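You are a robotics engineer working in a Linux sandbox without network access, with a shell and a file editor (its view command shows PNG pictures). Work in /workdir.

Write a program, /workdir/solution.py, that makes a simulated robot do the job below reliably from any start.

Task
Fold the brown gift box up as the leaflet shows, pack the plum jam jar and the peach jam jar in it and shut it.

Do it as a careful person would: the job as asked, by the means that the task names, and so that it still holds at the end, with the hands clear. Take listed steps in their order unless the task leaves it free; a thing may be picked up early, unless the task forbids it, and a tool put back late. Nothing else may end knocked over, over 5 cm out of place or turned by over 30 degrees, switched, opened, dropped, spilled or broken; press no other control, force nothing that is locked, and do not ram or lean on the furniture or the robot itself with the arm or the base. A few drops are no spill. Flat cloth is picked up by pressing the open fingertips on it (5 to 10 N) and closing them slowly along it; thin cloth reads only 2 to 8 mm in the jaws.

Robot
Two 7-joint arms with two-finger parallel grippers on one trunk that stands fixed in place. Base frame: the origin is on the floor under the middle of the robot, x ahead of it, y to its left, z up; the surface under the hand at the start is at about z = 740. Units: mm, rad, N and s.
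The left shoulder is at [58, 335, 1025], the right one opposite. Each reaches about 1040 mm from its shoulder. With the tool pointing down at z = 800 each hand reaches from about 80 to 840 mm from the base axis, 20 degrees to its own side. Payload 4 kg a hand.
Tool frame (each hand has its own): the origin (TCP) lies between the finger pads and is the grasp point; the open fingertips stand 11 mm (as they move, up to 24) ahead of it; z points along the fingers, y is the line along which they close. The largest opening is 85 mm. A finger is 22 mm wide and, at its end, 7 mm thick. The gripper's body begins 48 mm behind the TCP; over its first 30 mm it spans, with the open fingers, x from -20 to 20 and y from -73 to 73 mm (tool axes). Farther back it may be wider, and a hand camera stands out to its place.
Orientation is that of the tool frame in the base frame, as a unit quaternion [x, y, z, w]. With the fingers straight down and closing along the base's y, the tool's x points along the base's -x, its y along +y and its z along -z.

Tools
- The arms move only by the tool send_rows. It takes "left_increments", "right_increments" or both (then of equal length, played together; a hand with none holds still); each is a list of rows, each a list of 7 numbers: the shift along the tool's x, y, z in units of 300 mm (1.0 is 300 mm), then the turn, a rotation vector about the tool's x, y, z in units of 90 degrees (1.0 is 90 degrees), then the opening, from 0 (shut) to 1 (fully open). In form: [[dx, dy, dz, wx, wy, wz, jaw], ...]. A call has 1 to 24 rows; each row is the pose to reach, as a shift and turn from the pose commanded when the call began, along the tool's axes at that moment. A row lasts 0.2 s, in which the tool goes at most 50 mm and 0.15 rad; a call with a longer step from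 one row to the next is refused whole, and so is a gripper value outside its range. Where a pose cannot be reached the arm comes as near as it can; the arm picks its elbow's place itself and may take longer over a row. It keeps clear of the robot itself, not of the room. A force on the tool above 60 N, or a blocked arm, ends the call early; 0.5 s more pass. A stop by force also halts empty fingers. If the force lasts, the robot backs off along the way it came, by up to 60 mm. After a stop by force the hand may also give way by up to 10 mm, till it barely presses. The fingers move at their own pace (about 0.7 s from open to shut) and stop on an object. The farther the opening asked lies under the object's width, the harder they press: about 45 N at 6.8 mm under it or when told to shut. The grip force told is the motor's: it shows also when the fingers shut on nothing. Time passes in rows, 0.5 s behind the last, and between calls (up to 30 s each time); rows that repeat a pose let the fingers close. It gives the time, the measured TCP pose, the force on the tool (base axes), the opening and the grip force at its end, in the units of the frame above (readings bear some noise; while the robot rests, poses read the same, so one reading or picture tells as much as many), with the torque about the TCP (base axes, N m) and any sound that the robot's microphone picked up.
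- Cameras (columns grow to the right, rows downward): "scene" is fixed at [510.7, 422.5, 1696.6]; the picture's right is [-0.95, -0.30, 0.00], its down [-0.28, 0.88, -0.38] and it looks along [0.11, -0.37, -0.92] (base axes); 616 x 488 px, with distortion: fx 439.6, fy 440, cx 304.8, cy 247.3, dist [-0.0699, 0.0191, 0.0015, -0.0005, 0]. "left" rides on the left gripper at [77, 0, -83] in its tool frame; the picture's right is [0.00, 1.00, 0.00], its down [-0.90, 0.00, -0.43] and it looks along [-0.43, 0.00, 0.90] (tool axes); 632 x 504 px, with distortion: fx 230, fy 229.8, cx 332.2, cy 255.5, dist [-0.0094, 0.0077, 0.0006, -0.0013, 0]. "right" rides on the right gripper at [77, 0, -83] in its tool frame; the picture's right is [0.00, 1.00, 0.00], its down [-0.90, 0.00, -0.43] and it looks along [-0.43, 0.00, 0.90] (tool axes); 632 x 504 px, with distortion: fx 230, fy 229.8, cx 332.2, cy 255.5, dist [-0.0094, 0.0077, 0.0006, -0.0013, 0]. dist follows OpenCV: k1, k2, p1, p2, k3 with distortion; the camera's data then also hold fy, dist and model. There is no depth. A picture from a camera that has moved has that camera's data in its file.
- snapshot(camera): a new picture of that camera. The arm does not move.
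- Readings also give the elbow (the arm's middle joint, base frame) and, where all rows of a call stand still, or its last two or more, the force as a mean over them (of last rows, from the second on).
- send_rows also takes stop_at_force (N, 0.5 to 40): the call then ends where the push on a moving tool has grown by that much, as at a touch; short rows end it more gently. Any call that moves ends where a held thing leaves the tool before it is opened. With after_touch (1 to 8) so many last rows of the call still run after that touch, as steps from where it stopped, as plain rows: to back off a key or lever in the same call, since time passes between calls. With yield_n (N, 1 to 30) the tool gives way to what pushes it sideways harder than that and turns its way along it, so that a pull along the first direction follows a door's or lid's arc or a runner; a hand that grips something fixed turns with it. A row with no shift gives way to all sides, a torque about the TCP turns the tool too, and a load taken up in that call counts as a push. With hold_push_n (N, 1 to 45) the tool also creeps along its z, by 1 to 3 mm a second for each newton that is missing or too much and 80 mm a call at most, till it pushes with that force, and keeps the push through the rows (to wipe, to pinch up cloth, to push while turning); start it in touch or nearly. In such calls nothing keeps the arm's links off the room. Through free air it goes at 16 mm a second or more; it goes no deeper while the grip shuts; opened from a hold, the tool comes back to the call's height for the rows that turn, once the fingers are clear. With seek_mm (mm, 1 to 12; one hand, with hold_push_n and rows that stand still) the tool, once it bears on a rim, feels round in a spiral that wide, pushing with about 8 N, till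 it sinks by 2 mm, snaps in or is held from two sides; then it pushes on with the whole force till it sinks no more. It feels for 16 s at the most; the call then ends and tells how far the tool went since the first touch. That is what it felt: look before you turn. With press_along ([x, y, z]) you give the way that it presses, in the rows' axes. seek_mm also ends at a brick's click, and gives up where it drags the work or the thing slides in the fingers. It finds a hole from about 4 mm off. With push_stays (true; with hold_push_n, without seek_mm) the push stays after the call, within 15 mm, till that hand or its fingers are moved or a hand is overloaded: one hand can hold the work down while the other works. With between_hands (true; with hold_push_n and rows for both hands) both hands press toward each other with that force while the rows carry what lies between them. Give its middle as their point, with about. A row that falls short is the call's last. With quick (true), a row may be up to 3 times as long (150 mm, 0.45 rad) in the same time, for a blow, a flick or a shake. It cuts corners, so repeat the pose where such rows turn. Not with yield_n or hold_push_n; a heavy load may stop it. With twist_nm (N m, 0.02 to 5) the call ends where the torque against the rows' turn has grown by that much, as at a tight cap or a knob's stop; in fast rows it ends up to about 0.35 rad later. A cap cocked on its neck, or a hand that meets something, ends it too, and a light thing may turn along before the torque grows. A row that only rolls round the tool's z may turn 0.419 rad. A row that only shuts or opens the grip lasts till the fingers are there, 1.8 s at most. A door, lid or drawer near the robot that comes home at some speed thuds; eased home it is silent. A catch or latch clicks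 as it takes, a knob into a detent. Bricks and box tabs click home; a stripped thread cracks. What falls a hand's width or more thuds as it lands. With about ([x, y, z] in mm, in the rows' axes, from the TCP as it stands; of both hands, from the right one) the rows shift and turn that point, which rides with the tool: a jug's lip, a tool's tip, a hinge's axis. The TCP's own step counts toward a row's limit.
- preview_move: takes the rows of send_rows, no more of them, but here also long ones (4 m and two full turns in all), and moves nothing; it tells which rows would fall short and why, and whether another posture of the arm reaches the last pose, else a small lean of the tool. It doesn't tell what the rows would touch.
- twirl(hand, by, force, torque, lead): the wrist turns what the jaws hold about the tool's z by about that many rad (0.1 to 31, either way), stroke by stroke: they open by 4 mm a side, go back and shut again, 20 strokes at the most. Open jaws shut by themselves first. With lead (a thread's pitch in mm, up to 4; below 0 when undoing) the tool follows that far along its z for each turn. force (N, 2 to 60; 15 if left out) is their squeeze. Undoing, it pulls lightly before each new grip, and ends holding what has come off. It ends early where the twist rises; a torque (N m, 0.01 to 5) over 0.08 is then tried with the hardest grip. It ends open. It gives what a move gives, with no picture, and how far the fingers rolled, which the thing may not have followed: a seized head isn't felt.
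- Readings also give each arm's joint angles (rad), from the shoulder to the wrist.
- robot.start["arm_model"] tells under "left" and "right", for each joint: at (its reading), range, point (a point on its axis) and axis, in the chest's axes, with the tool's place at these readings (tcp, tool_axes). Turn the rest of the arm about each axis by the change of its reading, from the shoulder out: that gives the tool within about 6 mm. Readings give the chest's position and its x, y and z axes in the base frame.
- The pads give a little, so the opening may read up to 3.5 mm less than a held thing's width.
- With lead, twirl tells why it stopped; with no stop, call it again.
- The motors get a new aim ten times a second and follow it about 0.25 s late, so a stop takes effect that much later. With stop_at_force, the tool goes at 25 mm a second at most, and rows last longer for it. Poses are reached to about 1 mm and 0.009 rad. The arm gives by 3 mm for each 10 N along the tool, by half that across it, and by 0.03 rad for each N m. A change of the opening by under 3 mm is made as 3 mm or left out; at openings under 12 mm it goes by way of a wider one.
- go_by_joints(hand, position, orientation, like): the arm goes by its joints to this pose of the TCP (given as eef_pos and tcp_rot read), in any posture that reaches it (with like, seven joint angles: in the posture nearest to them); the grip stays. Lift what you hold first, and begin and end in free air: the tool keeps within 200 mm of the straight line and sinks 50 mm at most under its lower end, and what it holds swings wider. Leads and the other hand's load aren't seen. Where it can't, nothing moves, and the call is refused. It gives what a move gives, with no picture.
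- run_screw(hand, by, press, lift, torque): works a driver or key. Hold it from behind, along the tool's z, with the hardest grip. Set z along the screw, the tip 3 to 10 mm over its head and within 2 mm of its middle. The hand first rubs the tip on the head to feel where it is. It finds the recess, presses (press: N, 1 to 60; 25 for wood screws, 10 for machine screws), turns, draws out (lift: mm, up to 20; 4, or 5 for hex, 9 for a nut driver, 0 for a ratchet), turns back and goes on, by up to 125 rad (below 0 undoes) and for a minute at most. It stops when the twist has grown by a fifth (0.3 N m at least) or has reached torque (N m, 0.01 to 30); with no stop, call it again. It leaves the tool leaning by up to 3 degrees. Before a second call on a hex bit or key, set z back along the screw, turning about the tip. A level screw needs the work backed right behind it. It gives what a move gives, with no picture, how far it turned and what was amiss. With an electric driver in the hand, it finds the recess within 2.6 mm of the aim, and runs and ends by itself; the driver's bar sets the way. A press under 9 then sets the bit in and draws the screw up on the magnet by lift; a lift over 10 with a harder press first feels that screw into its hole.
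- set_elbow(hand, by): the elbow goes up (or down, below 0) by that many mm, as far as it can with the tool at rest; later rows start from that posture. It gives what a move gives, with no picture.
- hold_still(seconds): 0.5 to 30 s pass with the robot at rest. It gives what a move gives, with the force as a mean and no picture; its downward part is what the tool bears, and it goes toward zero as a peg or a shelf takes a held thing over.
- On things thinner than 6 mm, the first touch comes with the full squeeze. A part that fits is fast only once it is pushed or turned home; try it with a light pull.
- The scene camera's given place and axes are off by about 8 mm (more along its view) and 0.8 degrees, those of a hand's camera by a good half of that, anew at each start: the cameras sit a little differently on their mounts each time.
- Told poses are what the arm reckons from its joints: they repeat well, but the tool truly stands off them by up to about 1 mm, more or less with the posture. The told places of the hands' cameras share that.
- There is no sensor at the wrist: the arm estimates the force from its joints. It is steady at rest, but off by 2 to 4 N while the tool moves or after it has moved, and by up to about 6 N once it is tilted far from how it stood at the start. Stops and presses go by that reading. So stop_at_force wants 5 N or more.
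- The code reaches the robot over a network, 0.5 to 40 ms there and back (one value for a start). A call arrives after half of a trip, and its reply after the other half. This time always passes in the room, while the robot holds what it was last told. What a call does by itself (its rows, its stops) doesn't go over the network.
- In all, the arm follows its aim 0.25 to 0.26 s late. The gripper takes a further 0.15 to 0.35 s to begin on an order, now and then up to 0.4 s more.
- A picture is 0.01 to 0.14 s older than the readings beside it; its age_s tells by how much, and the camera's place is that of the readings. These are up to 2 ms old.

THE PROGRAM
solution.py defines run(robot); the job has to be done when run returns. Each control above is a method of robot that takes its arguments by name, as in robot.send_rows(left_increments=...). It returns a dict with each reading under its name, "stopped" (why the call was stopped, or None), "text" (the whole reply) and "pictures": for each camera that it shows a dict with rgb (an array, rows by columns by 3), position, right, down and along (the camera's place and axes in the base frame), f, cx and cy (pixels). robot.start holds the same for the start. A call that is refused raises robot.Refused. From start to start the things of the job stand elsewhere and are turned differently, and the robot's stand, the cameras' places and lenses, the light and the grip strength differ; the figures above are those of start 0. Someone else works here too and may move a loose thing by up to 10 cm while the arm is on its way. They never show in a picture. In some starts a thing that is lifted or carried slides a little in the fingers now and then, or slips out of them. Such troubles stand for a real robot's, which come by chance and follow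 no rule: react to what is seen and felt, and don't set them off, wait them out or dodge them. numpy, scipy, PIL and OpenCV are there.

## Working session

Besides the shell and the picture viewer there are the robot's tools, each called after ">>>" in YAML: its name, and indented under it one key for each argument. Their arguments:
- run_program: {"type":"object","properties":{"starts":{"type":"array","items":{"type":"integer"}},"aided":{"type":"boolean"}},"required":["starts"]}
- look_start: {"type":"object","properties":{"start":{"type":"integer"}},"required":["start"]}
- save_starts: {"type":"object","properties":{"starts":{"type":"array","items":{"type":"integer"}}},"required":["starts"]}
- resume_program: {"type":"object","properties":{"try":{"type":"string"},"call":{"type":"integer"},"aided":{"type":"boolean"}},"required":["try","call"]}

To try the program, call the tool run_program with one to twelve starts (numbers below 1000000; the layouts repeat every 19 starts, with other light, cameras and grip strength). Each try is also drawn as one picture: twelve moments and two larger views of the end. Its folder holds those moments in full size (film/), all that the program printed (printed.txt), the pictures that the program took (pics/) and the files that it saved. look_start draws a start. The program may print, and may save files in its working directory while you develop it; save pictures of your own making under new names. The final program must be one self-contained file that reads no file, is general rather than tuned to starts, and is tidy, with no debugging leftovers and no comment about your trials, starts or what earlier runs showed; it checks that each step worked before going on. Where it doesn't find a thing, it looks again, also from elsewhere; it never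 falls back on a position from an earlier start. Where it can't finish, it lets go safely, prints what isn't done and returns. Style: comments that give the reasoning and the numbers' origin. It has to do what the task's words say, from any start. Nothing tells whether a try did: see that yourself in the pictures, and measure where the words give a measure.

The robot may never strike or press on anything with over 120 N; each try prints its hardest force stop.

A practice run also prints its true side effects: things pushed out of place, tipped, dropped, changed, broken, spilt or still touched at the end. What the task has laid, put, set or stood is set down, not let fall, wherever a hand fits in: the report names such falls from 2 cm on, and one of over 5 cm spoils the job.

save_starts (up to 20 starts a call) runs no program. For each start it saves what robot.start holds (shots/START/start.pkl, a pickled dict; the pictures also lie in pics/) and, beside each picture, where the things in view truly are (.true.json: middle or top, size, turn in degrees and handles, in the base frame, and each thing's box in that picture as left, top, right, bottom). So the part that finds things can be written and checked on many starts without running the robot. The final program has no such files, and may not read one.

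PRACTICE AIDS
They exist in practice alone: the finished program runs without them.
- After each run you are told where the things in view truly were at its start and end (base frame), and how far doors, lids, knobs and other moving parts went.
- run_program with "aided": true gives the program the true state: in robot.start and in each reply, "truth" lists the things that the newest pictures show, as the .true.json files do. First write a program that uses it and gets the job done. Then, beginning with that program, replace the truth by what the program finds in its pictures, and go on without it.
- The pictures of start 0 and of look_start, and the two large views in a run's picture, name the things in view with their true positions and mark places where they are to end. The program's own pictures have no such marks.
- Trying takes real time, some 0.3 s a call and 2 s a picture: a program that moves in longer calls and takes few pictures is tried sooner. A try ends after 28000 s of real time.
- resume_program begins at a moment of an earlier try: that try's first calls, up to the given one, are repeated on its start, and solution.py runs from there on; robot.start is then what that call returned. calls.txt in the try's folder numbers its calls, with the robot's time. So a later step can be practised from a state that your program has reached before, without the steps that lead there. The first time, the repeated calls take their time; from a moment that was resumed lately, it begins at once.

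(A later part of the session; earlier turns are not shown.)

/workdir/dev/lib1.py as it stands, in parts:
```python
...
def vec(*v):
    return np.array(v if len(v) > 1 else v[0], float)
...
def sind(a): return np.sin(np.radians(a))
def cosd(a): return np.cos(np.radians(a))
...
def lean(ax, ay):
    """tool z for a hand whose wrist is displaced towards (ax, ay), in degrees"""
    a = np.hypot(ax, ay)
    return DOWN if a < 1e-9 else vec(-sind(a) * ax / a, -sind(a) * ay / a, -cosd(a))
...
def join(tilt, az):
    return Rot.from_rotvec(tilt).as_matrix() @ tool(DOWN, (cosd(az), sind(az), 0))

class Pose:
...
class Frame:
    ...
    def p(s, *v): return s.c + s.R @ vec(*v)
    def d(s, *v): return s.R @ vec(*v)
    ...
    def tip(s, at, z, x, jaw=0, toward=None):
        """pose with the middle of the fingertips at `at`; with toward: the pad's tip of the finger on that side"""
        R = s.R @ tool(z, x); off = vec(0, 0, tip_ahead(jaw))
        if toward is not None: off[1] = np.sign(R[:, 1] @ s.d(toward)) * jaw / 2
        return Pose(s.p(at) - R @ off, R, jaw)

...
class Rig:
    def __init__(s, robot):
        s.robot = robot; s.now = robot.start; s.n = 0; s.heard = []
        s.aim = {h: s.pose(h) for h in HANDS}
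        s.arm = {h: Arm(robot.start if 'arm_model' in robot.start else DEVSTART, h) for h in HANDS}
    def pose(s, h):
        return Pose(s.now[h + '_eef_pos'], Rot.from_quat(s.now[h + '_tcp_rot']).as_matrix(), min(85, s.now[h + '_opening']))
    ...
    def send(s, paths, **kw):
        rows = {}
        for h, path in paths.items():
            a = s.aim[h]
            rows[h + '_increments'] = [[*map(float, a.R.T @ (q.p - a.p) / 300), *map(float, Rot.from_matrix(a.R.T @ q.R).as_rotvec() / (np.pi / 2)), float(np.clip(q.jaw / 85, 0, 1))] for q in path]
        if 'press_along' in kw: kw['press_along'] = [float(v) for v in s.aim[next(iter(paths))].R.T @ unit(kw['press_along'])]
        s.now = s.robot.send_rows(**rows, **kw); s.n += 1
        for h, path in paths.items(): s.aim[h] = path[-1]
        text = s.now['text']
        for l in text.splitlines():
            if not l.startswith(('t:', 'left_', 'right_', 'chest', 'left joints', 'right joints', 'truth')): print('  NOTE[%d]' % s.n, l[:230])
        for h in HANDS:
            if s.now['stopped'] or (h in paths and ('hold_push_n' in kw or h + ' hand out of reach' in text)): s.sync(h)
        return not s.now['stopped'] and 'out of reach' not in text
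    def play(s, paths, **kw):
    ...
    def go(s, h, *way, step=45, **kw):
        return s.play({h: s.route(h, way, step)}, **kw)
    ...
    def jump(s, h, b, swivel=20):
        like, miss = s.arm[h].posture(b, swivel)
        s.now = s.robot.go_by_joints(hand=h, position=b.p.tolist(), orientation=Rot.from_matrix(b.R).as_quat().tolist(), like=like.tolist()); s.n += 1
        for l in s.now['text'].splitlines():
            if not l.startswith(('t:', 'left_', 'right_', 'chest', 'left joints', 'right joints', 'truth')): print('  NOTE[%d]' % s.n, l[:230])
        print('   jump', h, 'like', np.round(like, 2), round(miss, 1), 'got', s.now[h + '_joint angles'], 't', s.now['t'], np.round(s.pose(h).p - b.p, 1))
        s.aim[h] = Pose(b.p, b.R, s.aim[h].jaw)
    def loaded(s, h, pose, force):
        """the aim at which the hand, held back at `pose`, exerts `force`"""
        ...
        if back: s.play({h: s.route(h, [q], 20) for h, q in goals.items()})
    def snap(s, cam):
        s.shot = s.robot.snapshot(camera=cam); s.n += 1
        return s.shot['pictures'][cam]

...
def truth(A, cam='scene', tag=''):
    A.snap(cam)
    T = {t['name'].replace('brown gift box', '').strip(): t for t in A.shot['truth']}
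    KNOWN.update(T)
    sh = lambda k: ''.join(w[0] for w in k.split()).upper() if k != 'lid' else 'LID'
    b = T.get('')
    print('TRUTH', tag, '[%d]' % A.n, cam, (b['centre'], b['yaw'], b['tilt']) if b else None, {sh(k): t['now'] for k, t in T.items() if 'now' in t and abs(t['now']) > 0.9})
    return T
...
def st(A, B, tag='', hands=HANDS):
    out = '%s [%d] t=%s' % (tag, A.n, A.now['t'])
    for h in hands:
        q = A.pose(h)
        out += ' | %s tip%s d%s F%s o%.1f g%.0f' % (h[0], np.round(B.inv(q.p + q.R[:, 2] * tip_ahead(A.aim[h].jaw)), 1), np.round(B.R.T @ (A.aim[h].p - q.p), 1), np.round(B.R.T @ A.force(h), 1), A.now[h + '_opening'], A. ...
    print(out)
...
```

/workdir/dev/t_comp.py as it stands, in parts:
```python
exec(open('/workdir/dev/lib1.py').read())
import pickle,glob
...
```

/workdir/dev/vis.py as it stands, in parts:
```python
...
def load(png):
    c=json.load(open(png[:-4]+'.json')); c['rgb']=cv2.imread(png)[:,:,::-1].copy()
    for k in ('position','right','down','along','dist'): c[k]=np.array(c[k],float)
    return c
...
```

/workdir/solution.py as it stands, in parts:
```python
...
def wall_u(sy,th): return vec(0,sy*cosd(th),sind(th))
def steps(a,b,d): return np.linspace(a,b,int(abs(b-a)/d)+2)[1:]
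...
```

```bash
cd /workdir && python3 - <<'EOF'
s=open('dev/lib1.py').read()
s=s.replace("s.robot = robot; s.now = robot.start; s.n = 0; s.heard = []","s.robot = robot; s.now = robot.start; s.n = 0; s.heard = []; s.log = {}")
s=s.replace("        s.arm = {h:","        if RESUME:\n            s.n = RESUME[0]\n            if RESUME[1]: s.aim = {h: Pose(*v) for h, v in RESUME[1].items()}\n        s.arm = {h:",1)
s=s.replace("        return not s.now['stopped'] and","        s.keep()\n        return not s.now['stopped'] and",1)
s=s.replace("        s.aim[h] = Pose(b.p, b.R, s.aim[h].jaw)\n","        s.aim[h] = Pose(b.p, b.R, s.aim[h].jaw); s.keep()\n",1)
s=s.replace("    def snap(s, cam):","    def keep(s):\n        import json\n        s.log[s.n] = {h: (q.p.tolist(), q.R.tolist(), q.jaw) for h, q in s.aim.items()}; json.dump(s.log, open('aims.json', 'w'))\n    def snap(s, cam):",1)
s=s.replace("s.shot = s.robot.snapshot(camera=cam); s.n += 1","s.shot = s.robot.snapshot(camera=cam); s.n += 1; s.keep()")
open('dev/lib1.py','w').write(s)
EOF
cat > dev/mk.py <<'EOF'
#!/usr/bin/env python3
# mk.py exp [run call]: build solution.py from lib + steps + experiment
import sys,glob,json
r='None'
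if len(sys.argv)>2:
    n=int(sys.argv[3]); f=glob.glob('/workdir/runs/%s*/**/aims.json'%sys.argv[2],recursive=True)
    a=json.load(open(f[0])).get(str(n)) if f else None
    if a is None: print('no aims')
    r=repr((n,a))
open('/workdir/solution.py','w').write('RESUME = %s\n'%r+''.join(open('/workdir/dev/%s.py'%x).read() for x in ('lib1','s1',sys.argv[1])))
EOF
chmod +x dev/mk.py
cat > dev/e9.py <<'EOF'
def run(robot):
    A=Rig(robot); B=Frame(505.1,225,-88.8)
    A.aim['left']=Pose(A.pose('left').p+B.d(-1.4,-8.5,-21.3),A.pose('left').R,0); A.aim['right'].jaw=30
    X=25
    def W(Y,z,t=-6): return B.tip((X,Y,z),lean(0,t),(-1,0,0),0,toward=(0,-1,0))
    def Q(t):
        U=wall_u(-1,t); Tn=vec(0,sind(t),cosd(t)); c=vec(0,-54,1.5)+46*U-1.5*Tn
        return W(c[1]-6.5,c[2],-12)
    out=W(-105,45,-12)
    A.go('right',W(-105,120,-12),out,step=20)
    def cyc(m,wait=0,n=1):
        for i in range(n):
            A.go('right',*[Q(t) for t in steps(60,m,10)],step=12)
            if wait: A.now=robot.hold_still(seconds=wait); A.n+=1
            st(A,B,'at %d'%m,['right'])
            if i==n-1: truth(A,'right')
            A.go('right',*[Q(t) for t in steps(m,80,10)],out,step=12)
        truth(A,'right','free')
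    cyc(122)
    cyc(122,wait=10)
    A.now=robot.hold_still(seconds=10); A.n+=1; truth(A,'right','waited')
    cyc(140); cyc(160); cyc(175)
EOF
dev/mk.py e9 021 20
```

```text
no aims
```

>>> resume_program:
  try: "021_start3"
  call: 20
  aided: true

```text
start 3: the program ran to its end; ended at 83 s after 24 calls; force stops 0; side effects: gift box is still touched; picture: runs/022_start3/film.png
truly, at the start (base frame, mm): brown gift box middle [572.0, 196.0, 741.0], turned -90.0 degrees; plum jam jar middle [549.0, -171.0, 763.0], turned -87.0 degrees; brown gift box inside top [576.0, 196.0, 743.0], turned -90.0 degrees; peach jam jar middle [636.0, -196.0, 763.0], turned -86.0 degrees; brown gift box left front ear middle [488.0, 310.0, 741.0], turned to -0.0 degrees (shut 90.0, open 0.0); brown gift box front wall middle [487.0, 197.0, 741.0], turned to 0.0 degrees (shut 90.0, open 0.0); brown gift box left outer wall middle [573.0, 321.0, 741.0], turned to -0.0 degrees (shut 90.0, open 0.0); brown gift box left wall top middle [573.0, 356.0, 741.0], turned to 0.0 degrees (shut 90.0, open 0.0); brown gift box left inner wall middle [573.0, 390.0, 741.0], turned to 0.0 degrees (shut 90.0, open 0.0); brown gift box right inner wall middle [571.0, 2.0, 741.0], turned to 0.0 degrees (shut 90.0, open 0.0); brown gift box right front ear middle [487.0, 83.0, 741.0], turned to -0.0 degrees (shut 90.0, open 0.0); brown gift box left back ear middle [657.0, 310.0, 741.0], turned to 0.0 degrees (shut 90.0, open 0.0); brown gift box back wall middle [658.0, 196.0, 741.0], turned to -0.0 degrees (shut 90.0, open 0.0); brown gift box right wall top middle [571.0, 36.0, 741.0], turned to 0.0 degrees (shut 90.0, open 0.0); brown gift box right outer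 wall middle [571.0, 71.0, 741.0], turned to -0.0 degrees (shut 90.0, open 0.0); brown gift box right back ear middle [656.0, 82.0, 741.0], turned to 0.0 degrees (shut 90.0, open 0.0)
truly, at the end (base frame, mm): brown gift box middle [505.0, 225.0, 742.0], turned -89.0 degrees; plum jam jar middle [549.0, -171.0, 763.0], turned -87.0 degrees; brown gift box inside top [509.0, 225.0, 743.0], turned -89.0 degrees; peach jam jar middle [636.0, -196.0, 763.0], turned -86.0 degrees; brown gift box back wall middle [591.0, 227.0, 742.0], turned to 0.0 degrees (shut 90.0, open 0.0); brown gift box front wall middle [447.0, 224.0, 772.0], turned to 81.9 degrees (shut 90.0, open 0.0); brown gift box right front ear middle [441.0, 112.0, 770.0], turned to -21.8 degrees (shut 90.0, open 0.0); brown gift box right back ear middle [592.0, 113.0, 742.0], turned to 0.0 degrees (shut 90.0, open 0.0); brown gift box left back ear middle [587.0, 341.0, 742.0], turned to 0.0 degrees (shut 90.0, open 0.0); brown gift box lid middle [675.0, 229.0, 742.0], turned to -0.0 degrees (shut 90.0, open 0.0); brown gift box right outer wall middle [508.0, 100.0, 742.0], turned to 0.0 degrees (shut 90.0, open 0.0); brown gift box left outer wall middle [503.0, 350.0, 742.0], turned to 0.0 degrees (shut 90.0, open 0.0); brown gift box left front ear middle [436.0, 336.0, 770.0], turned to -21.8 degrees (shut 90.0, open 0.0); brown gift box right lid wing middle [677.0, 124.0, 742.0], turned to 0.0 degrees (shut 90.0, open 0.0); brown gift box left lid wing middle [673.0, 334.0, 742.0], turned to 0.0 degrees (shut 90.0, open 0.0); brown gift box right wall top middle [509.0, 65.0, 742.0], turned to 0.6 degrees (shut 90.0, open 0.0)
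truly, parts that move: brown gift box left front ear turns from 90 (shut) to 0 (open) degrees: -0 at the start, -33.5 to -0 on the way, -21.8 at the end; brown gift box front wall turns from 90 (shut) to 0 (open) degrees: 0 at the start, 0 to 149.6 on the way, 81.9 at the end; brown gift box left outer wall turns from 90 (shut) to 0 (open) degrees: -0 at the start, -0 to 0.7 on the way, 0 at the end; brown gift box left wall top turns from 90 (shut) to 0 (open) degrees: 0 at the start, 0 to 0.5 on the way, 0.5 at the end; brown gift box left inner wall turns from 90 (shut) to 0 (open) degrees: 0 at the start, 0 to 0 on the way, 0 at the end; brown gift box right inner wall turns from 90 (shut) to 0 (open) degrees: 0 at the start, 0 to 0 on the way, 0 at the end; brown gift box right front ear turns from 90 (shut) to 0 (open) degrees: -0 at the start, -33.5 to -0 on the way, -21.8 at the end; brown gift box left back ear turns from 90 (shut) to 0 (open) degrees: 0 at the start, 0 to 0 on the way, 0 at the end
at 122 [22] t=36.7 | r tip[ 24.2 -37.7  41.5] d[ 0.8  0.2 -0.2] F[-1.  -1.9  0.4] o0.0 g26
TRUTH  [23] right ([505.0, 225.0, 742.0], -89.0, 0) {'FW': 118.1}
TRUTH free [25] right ([505.0, 225.0, 742.0], -89.0, 0) {'FW': 62.7}
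at 122 [27] t=51.8 | r tip[ 24.  -38.   41.4] d[ 1.   0.5 -0.1] F[ 0.3 -3.4  1. ] o0.0 g26
TRUTH  [28] right ([505.0, 225.0, 742.0], -89.0, 0) {'FW': 118.0}
TRUTH free [30] right ([505.0, 225.0, 742.0], -89.0, 0) {'FW': 67.0}
TRUTH waited [32] right ([505.0, 225.0, 742.0], -89.0, 0) {'FW': 67.0}
at 140 [33] t=67.5 | r tip[ 24.1 -25.9  33.3] d[ 0.8 -0.3 -1.1] F[ 0.1 -2.7  2.7] o0.0 g26
TRUTH  [34] right ([505.0, 225.0, 741.0], -89.0, 0) {'FW': 134.2}
TRUTH free [36] right ([505.0, 225.0, 742.0], -89.0, 0) {'FW': 70.9}
at 160 [37] t=73.4 | r tip[ 24.2 -20.4  27.1] d[ 0.7  2.5 -8.4] F[ 5.  -8.3 13. ] o0.0 g26
TRUTH  [38] right ([505.0, 225.0, 741.0], -89.0, 0) {'FW': 143.4, 'RFE': -16.2, 'LFE': -16.2}
TRUTH free [40] right ([505.0, 225.0, 742.0], -89.0, 0) {'FW': 76.5, 'RFE': -6.0, 'LFE': -6.0}
at 175 [41] t=79.8 | r tip[ 24.  -17.7  22.9] d[  1.    2.9 -15.9] F[  8.7 -11.9  24.6] o0.0 g27
TRUTH  [42] right ([505.0, 225.0, 741.0], -89.0, 0) {'FW': 149.6, 'RFE': -33.5, 'LFE': -33.5}
TRUTH free [44] right ([505.0, 225.0, 742.0], -89.0, 0) {'FW': 81.9, 'RFE': -21.8, 'LFE': -21.8}
```

```bash
cd /workdir; ls; ls dev runs | head -80; cat dev/lib1.py
```

```text
dev
pics
runs
shots
solution.py
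start0
view
dev:
e1.py
e2.py
e3.py
e4.py
e5.py
e6.py
e7.py
e8.py
e9.py
geo.py
last.sh
lib0.py
lib1.py
m.py
mk.py
s1.py
t_comp.py
t_ik.py
vis.py

runs:
002_start4
003_start3
004_start3
005_start3
006_start3
007_start3
008_start3
009_start3
010_start3
011_start3
012_start3
014_start3
015_start3
016_start3
017_start3
018_start3
019_start3
020_start3
021_start3
022_start3
import numpy as np, cv2
from scipy.optimize import least_squares
from scipy.spatial.transform import Rotation as Rot

HANDS = ('left', 'right')
TABLE = 740.0
DOWN = np.array([0., 0., -1.])

def vec(*v):
    return np.array(v if len(v) > 1 else v[0], float)
def unit(v):
    v = np.asarray(v, float); return v / np.linalg.norm(v)
def turn(axis, deg):
    return Rot.from_rotvec(unit(axis) * np.radians(deg)).as_matrix()
def rotz(deg):
    return turn((0, 0, 1), deg)
def sind(a): return np.sin(np.radians(a))
def cosd(a): return np.cos(np.radians(a))
def tool(z, x):
    z = unit(z); x = vec(x); x = unit(x - z * (x @ z))
    return np.column_stack([x, np.cross(z, x), z])
def lean(ax, ay):
    """tool z for a hand whose wrist is displaced towards (ax, ay), in degrees"""
    a = np.hypot(ax, ay)
    return DOWN if a < 1e-9 else vec(-sind(a) * ax / a, -sind(a) * ay / a, -cosd(a))
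def tip_ahead(jaw):
    return np.sqrt(57 ** 2 - (jaw / 2 - 5.5) ** 2) - 32.7

def split(hand, R):
    axis = np.cross(DOWN, R[:, 2]); s = np.linalg.norm(axis)
    tilt = axis / s * np.arctan2(s, -R[2, 2]) if s > 1e-9 else np.zeros(3)
    x = Rot.from_rotvec(-tilt).apply(R[:, 0])
    az = np.degrees(np.arctan2(x[1], x[0]))
    return tilt, ((az - 135) % 360 + 135 if hand == 'left' else (az + 135) % 360 - 135)
def join(tilt, az):
    return Rot.from_rotvec(tilt).as_matrix() @ tool(DOWN, (cosd(az), sind(az), 0))

class Pose:
    def __init__(s, p, R, jaw): s.p, s.R, s.jaw = vec(p), np.array(R), float(jaw)
    def moved(s, d=(0, 0, 0), jaw=None): return Pose(s.p + vec(d), s.R, s.jaw if jaw is None else jaw)
    def back(s, d, jaw=None): return s.moved(-d * s.R[:, 2], jaw)
    def about(s, c, axis, deg, jaw=None):
        T = turn(axis, deg); return Pose(c + T @ (s.p - c), T @ s.R, s.jaw if jaw is None else jaw)

class Frame:
    def __init__(s, x, y, yaw): s.c = vec(x, y, TABLE); s.yaw = yaw; s.R = rotz(yaw)
    def p(s, *v): return s.c + s.R @ vec(*v)
    def d(s, *v): return s.R @ vec(*v)
    def inv(s, p): return (vec(p) - s.c) @ s.R
    def tip(s, at, z, x, jaw=0, toward=None):
        """pose with the middle of the fingertips at `at`; with toward: the pad's tip of the finger on that side"""
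        R = s.R @ tool(z, x); off = vec(0, 0, tip_ahead(jaw))
        if toward is not None: off[1] = np.sign(R[:, 1] @ s.d(toward)) * jaw / 2
        return Pose(s.p(at) - R @ off, R, jaw)

def line(a, b, step=45, dturn=0.14):
    rv = Rot.from_matrix(a.R.T @ b.R).as_rotvec()
    n = max(1, int(np.ceil(np.linalg.norm(b.p - a.p) / step)), int(np.ceil(np.linalg.norm(rv) / dturn)))
    return [Pose(a.p + (b.p - a.p) * k / n, a.R @ Rot.from_rotvec(rv * k / n).as_matrix(), b.jaw) for k in range(1, n + 1)]

def swing(hand, a, b, step=45):
    (t0, a0), (t1, a1) = split(hand, a.R), split(hand, b.R)
    n = max(1, int(np.ceil(np.linalg.norm(b.p - a.p) / step)), int(np.ceil(np.linalg.norm(t1 - t0) / 0.13)))
    spare = np.degrees(np.sqrt(max(0.135 ** 2 - (np.linalg.norm(t1 - t0) / n) ** 2, 0)) * 0.7) * n
    roll = a1 - a0 - np.clip(a1 - a0, -spare, spare)
    m = int(np.ceil(abs(roll) / 22)); out = []; az = a0
    for k in range(n + 1):
        f = k / n; p = a.p + (b.p - a.p) * f; t = t0 + (t1 - t0) * f
        if k:
            az += (a1 - a0 - roll) / n; out.append(Pose(p, join(t, az), b.jaw))
        if k == n // 2:
            for _ in range(m):
                az += roll / m; out.append(Pose(p, join(t, az), b.jaw))
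    return out

class Arm:
    """Kinematics from robot.start['arm_model'], in the base frame."""
    def __init__(s, start, hand):
        m = start['arm_model'][hand]; C = vec(start['chest axes']).T; c = vec(start['chest position'])
        s.at = vec(m['at']); s.lo, s.hi = vec(m['range']).T; s.side = 1 if hand == 'left' else -1
        s.points = vec(m['point']) @ C.T + c; s.axes = vec(m['axis']) @ C.T
        s.tcp = C @ vec(m['tcp']) + c; s.R = C @ vec(m['tool_axes']).T
    def forward(s, q):
        R = np.eye(3); t = np.zeros(3); P = np.zeros((7, 3)); A = np.zeros((7, 3))
        for i in range(7):
            P[i] = R @ s.points[i] + t; A[i] = R @ s.axes[i]
            T = cv2.Rodrigues(A[i] * (q[i] - s.at[i]))[0]
            R = T @ R; t = T @ (t - P[i]) + P[i]
        p = R @ s.tcp + t
        return p, R @ s.R, np.vstack([np.cross(A, p - P).T, A.T]), P
    def swivel(s, P):
        w = unit(P[5] - P[1]); up = unit(-DOWN - w * w[2]); e = P[3] - P[1]
        return np.arctan2(e @ np.cross(up, w) * s.side, e @ up)
    def solve(s, pose, swivel, q):
        def miss(q):
            p, R, _, P = s.forward(q)
            return np.r_[(p - pose.p) / 300, cv2.Rodrigues(R @ pose.R.T)[0].ravel(), 0.03 * (s.swivel(P) - np.radians(swivel))]
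        r = least_squares(miss, np.clip(q, s.lo + 0.11, s.hi - 0.11), bounds=(s.lo + 0.1, s.hi - 0.1), max_nfev=40)
        return r.x, np.linalg.norm(r.fun[:6]) * 300, r.cost
    def posture(s, pose, swivel=20):
        seeds = [vec(-0.3, 0.7, -0.5, 1.4, 0.3, 1.0, j7) for j7 in (2, 0, -2)]
        return min((s.solve(pose, swivel, q) for q in seeds), key=lambda r: r[2])[:2]

class Rig:
    def __init__(s, robot):
        s.robot = robot; s.now = robot.start; s.n = 0; s.heard = []; s.log = {}
        s.aim = {h: s.pose(h) for h in HANDS}
        if RESUME:
            s.n = RESUME[0]
            if RESUME[1]: s.aim = {h: Pose(*v) for h, v in RESUME[1].items()}
        s.arm = {h: Arm(robot.start if 'arm_model' in robot.start else DEVSTART, h) for h in HANDS}
    def pose(s, h):
        return Pose(s.now[h + '_eef_pos'], Rot.from_quat(s.now[h + '_tcp_rot']).as_matrix(), min(85, s.now[h + '_opening']))
    def force(s, h): return vec(s.now[h + '_force'])
    def sync(s, h):
        q = s.pose(h); s.aim[h] = Pose(q.p, q.R, s.aim[h].jaw)
    def send(s, paths, **kw):
        rows = {}
        for h, path in paths.items():
            a = s.aim[h]
            rows[h + '_increments'] = [[*map(float, a.R.T @ (q.p - a.p) / 300), *map(float, Rot.from_matrix(a.R.T @ q.R).as_rotvec() / (np.pi / 2)), float(np.clip(q.jaw / 85, 0, 1))] for q in path]
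        if 'press_along' in kw: kw['press_along'] = [float(v) for v in s.aim[next(iter(paths))].R.T @ unit(kw['press_along'])]
        s.now = s.robot.send_rows(**rows, **kw); s.n += 1
        for h, path in paths.items(): s.aim[h] = path[-1]
        text = s.now['text']
        for l in text.splitlines():
            if not l.startswith(('t:', 'left_', 'right_', 'chest', 'left joints', 'right joints', 'truth')): print('  NOTE[%d]' % s.n, l[:230])
        for h in HANDS:
            if s.now['stopped'] or (h in paths and ('hold_push_n' in kw or h + ' hand out of reach' in text)): s.sync(h)
        s.keep()
        return not s.now['stopped'] and 'out of reach' not in text
    def play(s, paths, **kw):
        n = max(map(len, paths.values()))
        paths = {h: p + [p[-1]] * (n - len(p)) for h, p in paths.items()}
        i = 0; tries = 0
        while i < n:
            ok = s.send({h: p[i:i + 24] for h, p in paths.items()}, **kw)
            if not ok:
                why = s.now['stopped'] or ''
                if 'left the tool' in why and tries < 4:
                    tries += 1
                    k = min(n - 1, i + int(why.split('row ')[1].split()[0]) - 1)
                    lead = {h: line(s.aim[h], p[k]) for h, p in paths.items()}
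                    m = max(map(len, lead.values()))
                    paths = {h: lead[h] + [lead[h][-1]] * (m - len(lead[h])) + p[k + 1:] for h, p in paths.items()}
                    i = 0; n = max(map(len, paths.values())); continue
                return False
            i += 24
        return True
    def route(s, h, way, step=45, start=None):
        out = []; a = start or s.aim[h]
        for b in way:
            out += line(a, b, step); a = b
        return out
    def go(s, h, *way, step=45, **kw):
        return s.play({h: s.route(h, way, step)}, **kw)
    def transit(s, h, b, z=None, back=0, step=45):
        """rows: up to height z (TCP), across, down to b by way of a point `back` behind it"""
        a = s.aim[h]; pre = b.back(back)
        z = max(a.p[2], pre.p[2]) if z is None else z
        up = a.moved((0, 0, max(0, z - a.p[2]))); over = pre.moved((0, 0, max(0, z - pre.p[2])))
        out = (line(a, up) if z > a.p[2] + 1 else []) + swing(h, up, over)
        if z > pre.p[2] + 1: out += line(over, pre)
        return out + (line(pre, b, step) if back else [])
    def press(s, h, newtons, along=DOWN, rows=6):
        return s.send({h: [s.aim[h]] * rows}, hold_push_n=newtons, push_stays=True, press_along=along)
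    def jump(s, h, b, swivel=20):
        like, miss = s.arm[h].posture(b, swivel)
        s.now = s.robot.go_by_joints(hand=h, position=b.p.tolist(), orientation=Rot.from_matrix(b.R).as_quat().tolist(), like=like.tolist()); s.n += 1
        for l in s.now['text'].splitlines():
            if not l.startswith(('t:', 'left_', 'right_', 'chest', 'left joints', 'right joints', 'truth')): print('  NOTE[%d]' % s.n, l[:230])
        print('   jump', h, 'like', np.round(like, 2), round(miss, 1), 'got', s.now[h + '_joint angles'], 't', s.now['t'], np.round(s.pose(h).p - b.p, 1))
        s.aim[h] = Pose(b.p, b.R, s.aim[h].jaw); s.keep()
    def loaded(s, h, pose, force):
        """the aim at which the hand, held back at `pose`, exerts `force`"""
        J = s.arm[h].forward(s.now[h + '_joint angles'])[2]; z = pose.R[:, 2]
        give = J @ (vec(0.96, 0.96, 0.96, 0.96, 1.75, 1.75, 1.75) * 1e-6 * (J[:3].T @ force))
        return Pose(pose.p + give[:3] + 0.2 * force + 0.13 * z * (z @ force), Rot.from_rotvec(give[3:]).as_matrix() @ pose.R, pose.jaw)
    def reach(s, goals, z=None, back=40, swivel=20):
        """bring hands to a point `back` behind their goal, set the elbow, and go in"""
        s.play({h: s.transit(h, q.back(back), z) for h, q in goals.items()})
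        for h, q in goals.items():
            sw = np.degrees(s.arm[h].swivel(s.arm[h].forward(s.now[h + '_joint angles'])[3]))
            if abs(sw - swivel) > 25 or np.linalg.norm(s.pose(h).p - q.back(back).p) > 5: print('   swivel', h, round(sw)); s.jump(h, q.back(back), swivel)
        if back: s.play({h: s.route(h, [q], 20) for h, q in goals.items()})
    def keep(s):
        import json
        s.log[s.n] = {h: (q.p.tolist(), q.R.tolist(), q.jaw) for h, q in s.aim.items()}; json.dump(s.log, open('aims.json', 'w'))
    def snap(s, cam):
        s.shot = s.robot.snapshot(camera=cam); s.n += 1; s.keep()
        return s.shot['pictures'][cam]

# ---- development aids
DEVSTART = {'arm_model': {'left': {'at': [-0.51522, 0.49236, -1.04336, 1.56905, 0.43563, 1.33256, 2.55918], 'range': [[-3.05433, 3.05433], [-2.19911, 2.19911], [-3.05433, 3.05433], [0.03491, 2.53073], [-3.05433, 3.05433], [-2.04204, 2.04204], [-3.05433, 3.05433]], 'point': [[60.0, 330.0, -128.4], [57.4, 334.7, 0.0], [140.8, 389.2, 185.4], [224.7, 433.0, 373.4], [391.4, 316.8, 326.7], [477.3, 260.2, 301.7], [477.3, 260.3, 134.2]], 'axis': [[0.0, 0.0, -1.0], [-0.4927, 0.8702, 0.0], [0.4114, 0.2329, 0.8812], [0.4146, 0.8132, -0.4085], [0.8124, -0.533, -0.2364], [0.5489, 0.8359, 0.0017], [0.0006, 0.0017, -1.0]], 'slides': [False, False, False, False, False, False, False], 'tcp': [477.4, 260.5, -7.8], 'tool_axes': [[-1.0, -0.0015, -0.0006], [-0.0015, 1.0, 0.0017], [0.0006, 0.0017, -1.0]]}, 'right': {'at': [-0.24051, 0.58207, -0.88453, 1.48004, 0.45047, 1.29643, 2.45638], 'range': [[-3.05433, 3.05433], [-2.19911, 2.19911], [-3.05433, 3.05433], [0.03491, 2.53073], [-3.05433, 3.05433], [-2.04204, 2.04204], [-3.05433, 3.05433]], 'point': [[60.0, -330.0, -128.4], [58.7, -335.2, 0.0], [169.5, -369.0, 175.7], [278.8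, -391.6, 354.2], [430.8, -259.4, 300.4], [509.5, -194.5, 271.6], [508.6, -193.5, 104.2]], 'axis': [[0.0, 0.0, 1.0], [0.2382, 0.9712, 0.0], [-0.534, 0.1309, -0.8353], [-0.4767, 0.7693, 0.4253], [-0.7438, -0.6109, 0.2712], [-0.6331, 0.774, 0.007], [0.0047, -0.0052, 1.0]], 'slides': [False, False, False, False, False, False, False], 'tcp': [507.9, -192.8, -37.9], 'tool_axes': [[-1.0, -0.0004, 0.0047], [-0.0003, 1.0, 0.0052], [-0.0047, 0.0052, -1.0]]}}, 'chest axes': [[1.0, 0.0, 0.0], [0.0, 1.0, 0.0], [0.0, 0.0, 1.0]], 'chest position': [-0.1, 0.0, 1024.7]}
KNOWN = {}
def truth(A, cam='scene', tag=''):
    A.snap(cam)
    T = {t['name'].replace('brown gift box', '').strip(): t for t in A.shot['truth']}
    KNOWN.update(T)
    sh = lambda k: ''.join(w[0] for w in k.split()).upper() if k != 'lid' else 'LID'
    b = T.get('')
    print('TRUTH', tag, '[%d]' % A.n, cam, (b['centre'], b['yaw'], b['tilt']) if b else None, {sh(k): t['now'] for k, t in T.items() if 'now' in t and abs(t['now']) > 0.9})
    return T
PIV = {'front wall': (0, -54), 'back wall': (0, 54), 'left outer wall': (-93, 0), 'right outer wall': (93, 0)}
def boxof(T):
    b = T['']; B = Frame(b['centre'][0], b['centre'][1], b['yaw'])
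    P = [(0, 0)]; Q = [b['centre'][:2]]
    for k, v in PIV.items():
        if k in T: P.append(v); Q.append(T[k]['pivot'][:2])
    for k, sg in (('left', -1), ('right', 1)):
        if k + ' inner wall' in T and k + ' outer wall' in T and abs(T[k + ' outer wall']['now']) < 3 and abs(T[k + ' inner wall']['now']) < 3:
            P.append((sg * 163, 0)); Q.append(T[k + ' inner wall']['pivot'][:2])
            P.append((sg * 194, 0)); Q.append(T[k + ' inner wall']['centre'][:2])
    P = np.array(P, float); Q = np.array(Q, float); p = P - P.mean(0); q = Q - Q.mean(0)
    w = (p ** 2).sum()
    yaw = b['yaw']
    if w > 0:
        y2 = np.degrees(np.arctan2((p[:, 0] * q[:, 1] - p[:, 1] * q[:, 0]).sum(), (p * q).sum()))
        yaw = (y2 * w + yaw * 3300) / (w + 3300)
    c = Q.mean(0) - rotz(yaw)[:2, :2] @ P.mean(0)
    return Frame(c[0], c[1], yaw)
def st(A, B, tag='', hands=HANDS):
    out = '%s [%d] t=%s' % (tag, A.n, A.now['t'])
    for h in hands:
        q = A.pose(h)
        out += ' | %s tip%s d%s F%s o%.1f g%.0f' % (h[0], np.round(B.inv(q.p + q.R[:, 2] * tip_ahead(A.aim[h].jaw)), 1), np.round(B.R.T @ (A.aim[h].p - q.p), 1), np.round(B.R.T @ A.force(h), 1), A.now[h + '_opening'], A.now[h + '_grip_force'])
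    print(out)
def jt(A, h): print('   joints', h, A.now[h + '_joint angles'], A.now[h + '_elbow'])
np.set_printoptions(suppress=True, linewidth=200)
```

```bash
cd /workdir; cat dev/s1.py dev/mk.py dev/e5.py dev/e7.py dev/e9.py; cat dev/m.py dev/vis.py; cat dev/last.sh
```

```text
def ear_pose(B,sx,hinge,U,jaw,beta=45,X=103,u=26):
    O=vec(sx,0,0)
    q=B.tip(vec(hinge)+X*O+u*vec(U),-(cosd(beta)*O+sind(beta)*U),-sind(beta)*O+cosd(beta)*U,max(jaw,3)); q.jaw=jaw
    return q
def wall_u(sy,th): return vec(0,sy*cosd(th),sind(th))
def steps(a,b,d): return np.linspace(a,b,int(abs(b-a)/d)+2)[1:]
def hold(A,h,N):
    z=A.aim[h].R[:,2]; d=unit(DOWN-z[2]*z)
    A.press(h,N*-d[2],d)
#!/usr/bin/env python3
# mk.py exp [run call]: build solution.py from lib + steps + experiment
import sys,glob,json
r='None'
if len(sys.argv)>2:
    n=int(sys.argv[3]); f=glob.glob('/workdir/runs/%s*/**/aims.json'%sys.argv[2],recursive=True)
    a=json.load(open(f[0])).get(str(n)) if f else None
    if a is None: print('no aims')
    r=repr((n,a))
open('/workdir/solution.py','w').write('RESUME = %s\n'%r+''.join(open('/workdir/dev/%s.py'%x).read() for x in ('lib1','s1',sys.argv[1])))
def drag(A,B,G):
    pts={'left':(-125,0),'right':(125,0)}; cam={'left':(0,-1,0),'right':(0,-1,0)}
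    at=lambda F,h,z: F.tip((*pts[h],z),DOWN,B.R.T@F.R.T@B.R@vec(0,-1,0) if 0 else F.R.T@vec(-1,0,0))
    A.play({h:A.transit(h,at(B,h,8),back=40,step=20) for h in HANDS}); st(A,B,'above')
    A.play({h:A.route(h,[at(B,h,-4)],5) for h in HANDS}); st(A,B,'pressed')
    n=int(max(np.linalg.norm(G.c-B.c)+125*np.radians(abs(G.yaw-B.yaw)),1)/15)+1
    Fs=[Frame(*(B.c+(G.c-B.c)*k/n)[:2],B.yaw+(G.yaw-B.yaw)*k/n) for k in range(1,n+1)]
    A.play({h:[at(F,h,-4) for F in Fs] for h in HANDS}); st(A,G,'dragged')
    A.play({h:A.route(h,[at(G,h,6),at(G,h,120)]) for h in HANDS})
def run(robot):
    A=Rig(robot)
    B=boxof(truth(A,'left')); print(B.c,B.yaw)
    drag(A,B,Frame(490,230,-90))
    B=boxof(truth(A,'left')); print(B.c,B.yaw)
    # holder
    H=B.tip((10,0,6),lean(20,-18),(0,-1,0))
    j=30; n=vec(-sind(19),cosd(19),0)   # outward normal of the left wing's far edge
    def W(at,jaw=j,tilt=6,nn=n): return B.tip(at,lean(*(nn[:2]*tilt)),np.cross(nn,(0,0,-1)),jaw,toward=nn)
    e=vec(-99,208.1,0)
    A.play({'right':A.transit('right',H,back=40,step=20),'left':A.transit('left',W(e+n*8+(0,0,1.5)),back=40,step=20)}); st(A,B,'ready'); jt(A,'left'); jt(A,'right')
    A.press('right',25); st(A,B,'hold')
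    A.snap('left')
    for d in (2,0,-2,-4):
        A.go('left',W(e+n*d+(0,0,0.8))); st(A,B,'poke %d'%d,['left'])
    r=208.1-54-4
    for a in (5,12,25):
        A.go('left',W((-99+1.3,54+r*cosd(a),0.8+r*sind(a))),step=10); st(A,B,'arc %d'%a,['left']); truth(A,'left')
def run(robot):
    A=Rig(robot); A.n=6; A.aim['left'].jaw=0; A.aim['right'].jaw=0
    B=Frame(505.1,225,-88.8)
    H=B.tip((0,40,7.3),lean(0,25),(0,1,0))
    j=30; X=25
    def W(Y,z,t=-6): return B.tip((X,Y,z),lean(0,t),(-1,0,0),j,toward=(0,-1,0))
    A.reach({'left':H.back(3),'right':W(-120,3)}); st(A,B,'ready')
    A.play({'left':[A.loaded('left',H,B.d(0,-2,-20)),A.loaded('left',H,B.d(0,-5,-35))],'right':[A.loaded('right',W(-120,0),B.d(0,0,-3))]}); st(A,B,'hold')
    z0=-0.5; L=61.5
    def P(t,Fr=10):
        U=wall_u(-1,t); Tn=vec(0,sind(t),cosd(t))
        return A.loaded('right',W(-54-(L-1)*cosd(t),z0+(L-1)*sind(t)),B.d(-Fr*U+(min(t/25,1)*5 if t else -3)*Tn))
    A.go('right',P(0),P(0),*[P(t) for t in (2,5,10,15,20,25,32,40,48,55)],step=5); st(A,B,'arc')
    def Q(t):  # the pad's tip on the wall's outer face, 46 from the crease
        U=wall_u(-1,t); Tn=vec(0,sind(t),cosd(t)); c=vec(0,-54,1.5)+46*U-1.5*Tn
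        return A.loaded('right',W(c[1],c[2],np.interp(t,[70,110],[-6,-12])),B.d(4*Tn))
    def free(t):
        c=vec(0,-54,1.5)+46*wall_u(-1,t); return W(c[1]-12,c[2],-6)
    A.go('right',*[Q(t) for t in (70,80,90,100,108)],step=10); st(A,B,'108'); truth(A,'right')
    A.go('right',Q(95),free(80),step=10); st(A,B,'free'); T=truth(A,'right')
    m=108+88-T['front wall']['now']
    A.go('right',Q(95),Q(m-5),Q(m),step=10); st(A,B,'%d'%m); truth(A,'right')
    A.go('right',Q(100),free(88),free(88).moved((0,0,70)),step=15); T=truth(A,'right')
    A.play({'left':A.route('left',[H.back(3),H.back(60)]),'right':A.route('right',[A.aim['right'].moved((0,-250,30))])})
    T=truth(A,'left'); B=boxof(T); th=T['front wall']['now']
    if th<75: return
    hg=(0,-54,1.5); lo=(0,-54,0.5); tilt=35
    U=wall_u(1,tilt-3)
    be=lambda jaw: ear_pose(B,1,vec(0,-54,1.5)+108*U,U,jaw,beta=35)
    A.reach({'left':ear_pose(B,-1,hg,wall_u(-1,th),20)},back=60,z=880); st(A,B,'fork'); jt(A,'left')
    q=ear_pose(B,-1,hg,wall_u(-1,th),0); A.go('left',q,q); st(A,B,'pinch')
    A.play({'left':[ear_pose(B,-1,lo,wall_u(-1,t),0) for t in steps(th,th-tilt,7)]}); st(A,B,'tilted'); jt(A,'left')
    A.reach({'right':be(30).back(70)},back=0); st(A,B,'by the ear'); jt(A,'right')
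    T=truth(A,'right'); print(T.get('back wall'),T.get('right back ear'),B.p(vec(114,-54,1.5)+U*138))
    T=truth(A,'scene')
def run(robot):
    A=Rig(robot); B=Frame(505.1,225,-88.8)
    A.aim['left']=Pose(A.pose('left').p+B.d(-1.4,-8.5,-21.3),A.pose('left').R,0); A.aim['right'].jaw=30
    X=25
    def W(Y,z,t=-6): return B.tip((X,Y,z),lean(0,t),(-1,0,0),0,toward=(0,-1,0))
    def Q(t):
        U=wall_u(-1,t); Tn=vec(0,sind(t),cosd(t)); c=vec(0,-54,1.5)+46*U-1.5*Tn
        return W(c[1]-6.5,c[2],-12)
    out=W(-105,45,-12)
    A.go('right',W(-105,120,-12),out,step=20)
    def cyc(m,wait=0,n=1):
        for i in range(n):
            A.go('right',*[Q(t) for t in steps(60,m,10)],step=12)
            if wait: A.now=robot.hold_still(seconds=wait); A.n+=1
            st(A,B,'at %d'%m,['right'])
            if i==n-1: truth(A,'right')
            A.go('right',*[Q(t) for t in steps(m,80,10)],out,step=12)
        truth(A,'right','free')
    cyc(122)
    cyc(122,wait=10)
    A.now=robot.hold_still(seconds=10); A.n+=1; truth(A,'right','waited')
    cyc(140); cyc(160); cyc(175)
import sys; sys.path.insert(0,'/workdir/dev')
from vis import *
import argparse
ap=argparse.ArgumentParser(); ap.add_argument('-r',default=None); ap.add_argument('-s',type=float,default=0.75); ap.add_argument('-c',type=int,default=3); ap.add_argument('-f',action='store_true'); ap.add_argument('-o',default='a'); ap.add_argument('sel',nargs='*')
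a=ap.parse_args()
d=sorted(glob.glob('/workdir/runs/*'))[-1] if a.r is None else glob.glob('/workdir/runs/%s*'%a.r)[0]
fs=sorted(glob.glob(d+('/film/*.png' if a.f else '/pics/*.png')))
if not a.f: fs=[f for f in fs if not os.path.basename(f).startswith('000')]
if a.sel:
    out=[]
    for s in a.sel:
        out+= eval('fs[%s]'%s) if ':' in s else [fs[int(s)]]
    fs=out
print(d,[os.path.basename(f) for f in fs])
montage(fs,'/workdir/view/%s.png'%a.o,a.c,a.s)
import cv2,numpy as np,json,glob,os,sys
def load(png):
    c=json.load(open(png[:-4]+'.json')); c['rgb']=cv2.imread(png)[:,:,::-1].copy()
    for k in ('position','right','down','along','dist'): c[k]=np.array(c[k],float)
    return c
def project(c,P):
    d=np.asarray(P,float)-c['position']
    z=d@c['along']; x=d@c['right']/z; y=d@c['down']/z
    k1,k2,p1,p2,k3=c['dist']; r2=x*x+y*y; g=1+k1*r2+k2*r2*r2
    return np.stack([c['f']*(x*g+2*p1*x*y+p2*(r2+2*x*x))+c['cx'],c['fy']*(y*g+p1*(r2+2*y*y)+2*p2*x*y)+c['cy']],-1)
def rect(c,C,yaw,z=743,xr=(-240,240),yr=(-130,290),s=2):
    X,Y=np.meshgrid(np.arange(xr[0],xr[1],1/s),np.arange(yr[1],yr[0],-1/s))
    a=np.radians(yaw)
    P=np.stack([C[0]+X*np.cos(a)-Y*np.sin(a),C[1]+X*np.sin(a)+Y*np.cos(a),X*0+z],-1)
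    uv=project(c,P).astype(np.float32)
    return cv2.remap(c['rgb'],uv[...,0],uv[...,1],cv2.INTER_CUBIC)
def montage(files,out,cols=3,scale=1.0,flip=True):
    ims=[]
    for f in files:
        im=cv2.imread(f)
        if flip and ('left' in os.path.basename(f) or 'right' in os.path.basename(f)): im=im[::-1,::-1].copy()
        im=cv2.resize(im,(int(632*scale),int(504*scale)),interpolation=cv2.INTER_AREA if scale<1 else cv2.INTER_CUBIC)
        cv2.putText(im,os.path.basename(f)[:-4],(5,20),0,0.6,(0,0,255),2); ims.append(im)
    while len(ims)%cols: ims.append(ims[0]*0)
    cv2.imwrite(out,np.vstack([np.hstack(ims[i:i+cols]) for i in range(0,len(ims),cols)]))
#!/bin/bash
d=$(ls -d /workdir/runs/* | sort | tail -1); echo $d; grep -v "NOTE.*stopped in row\|^STOPPED" $d/printed.txt | sed 's/stopped in row.*/STOP/' | cut -c1-${1:-260}
```

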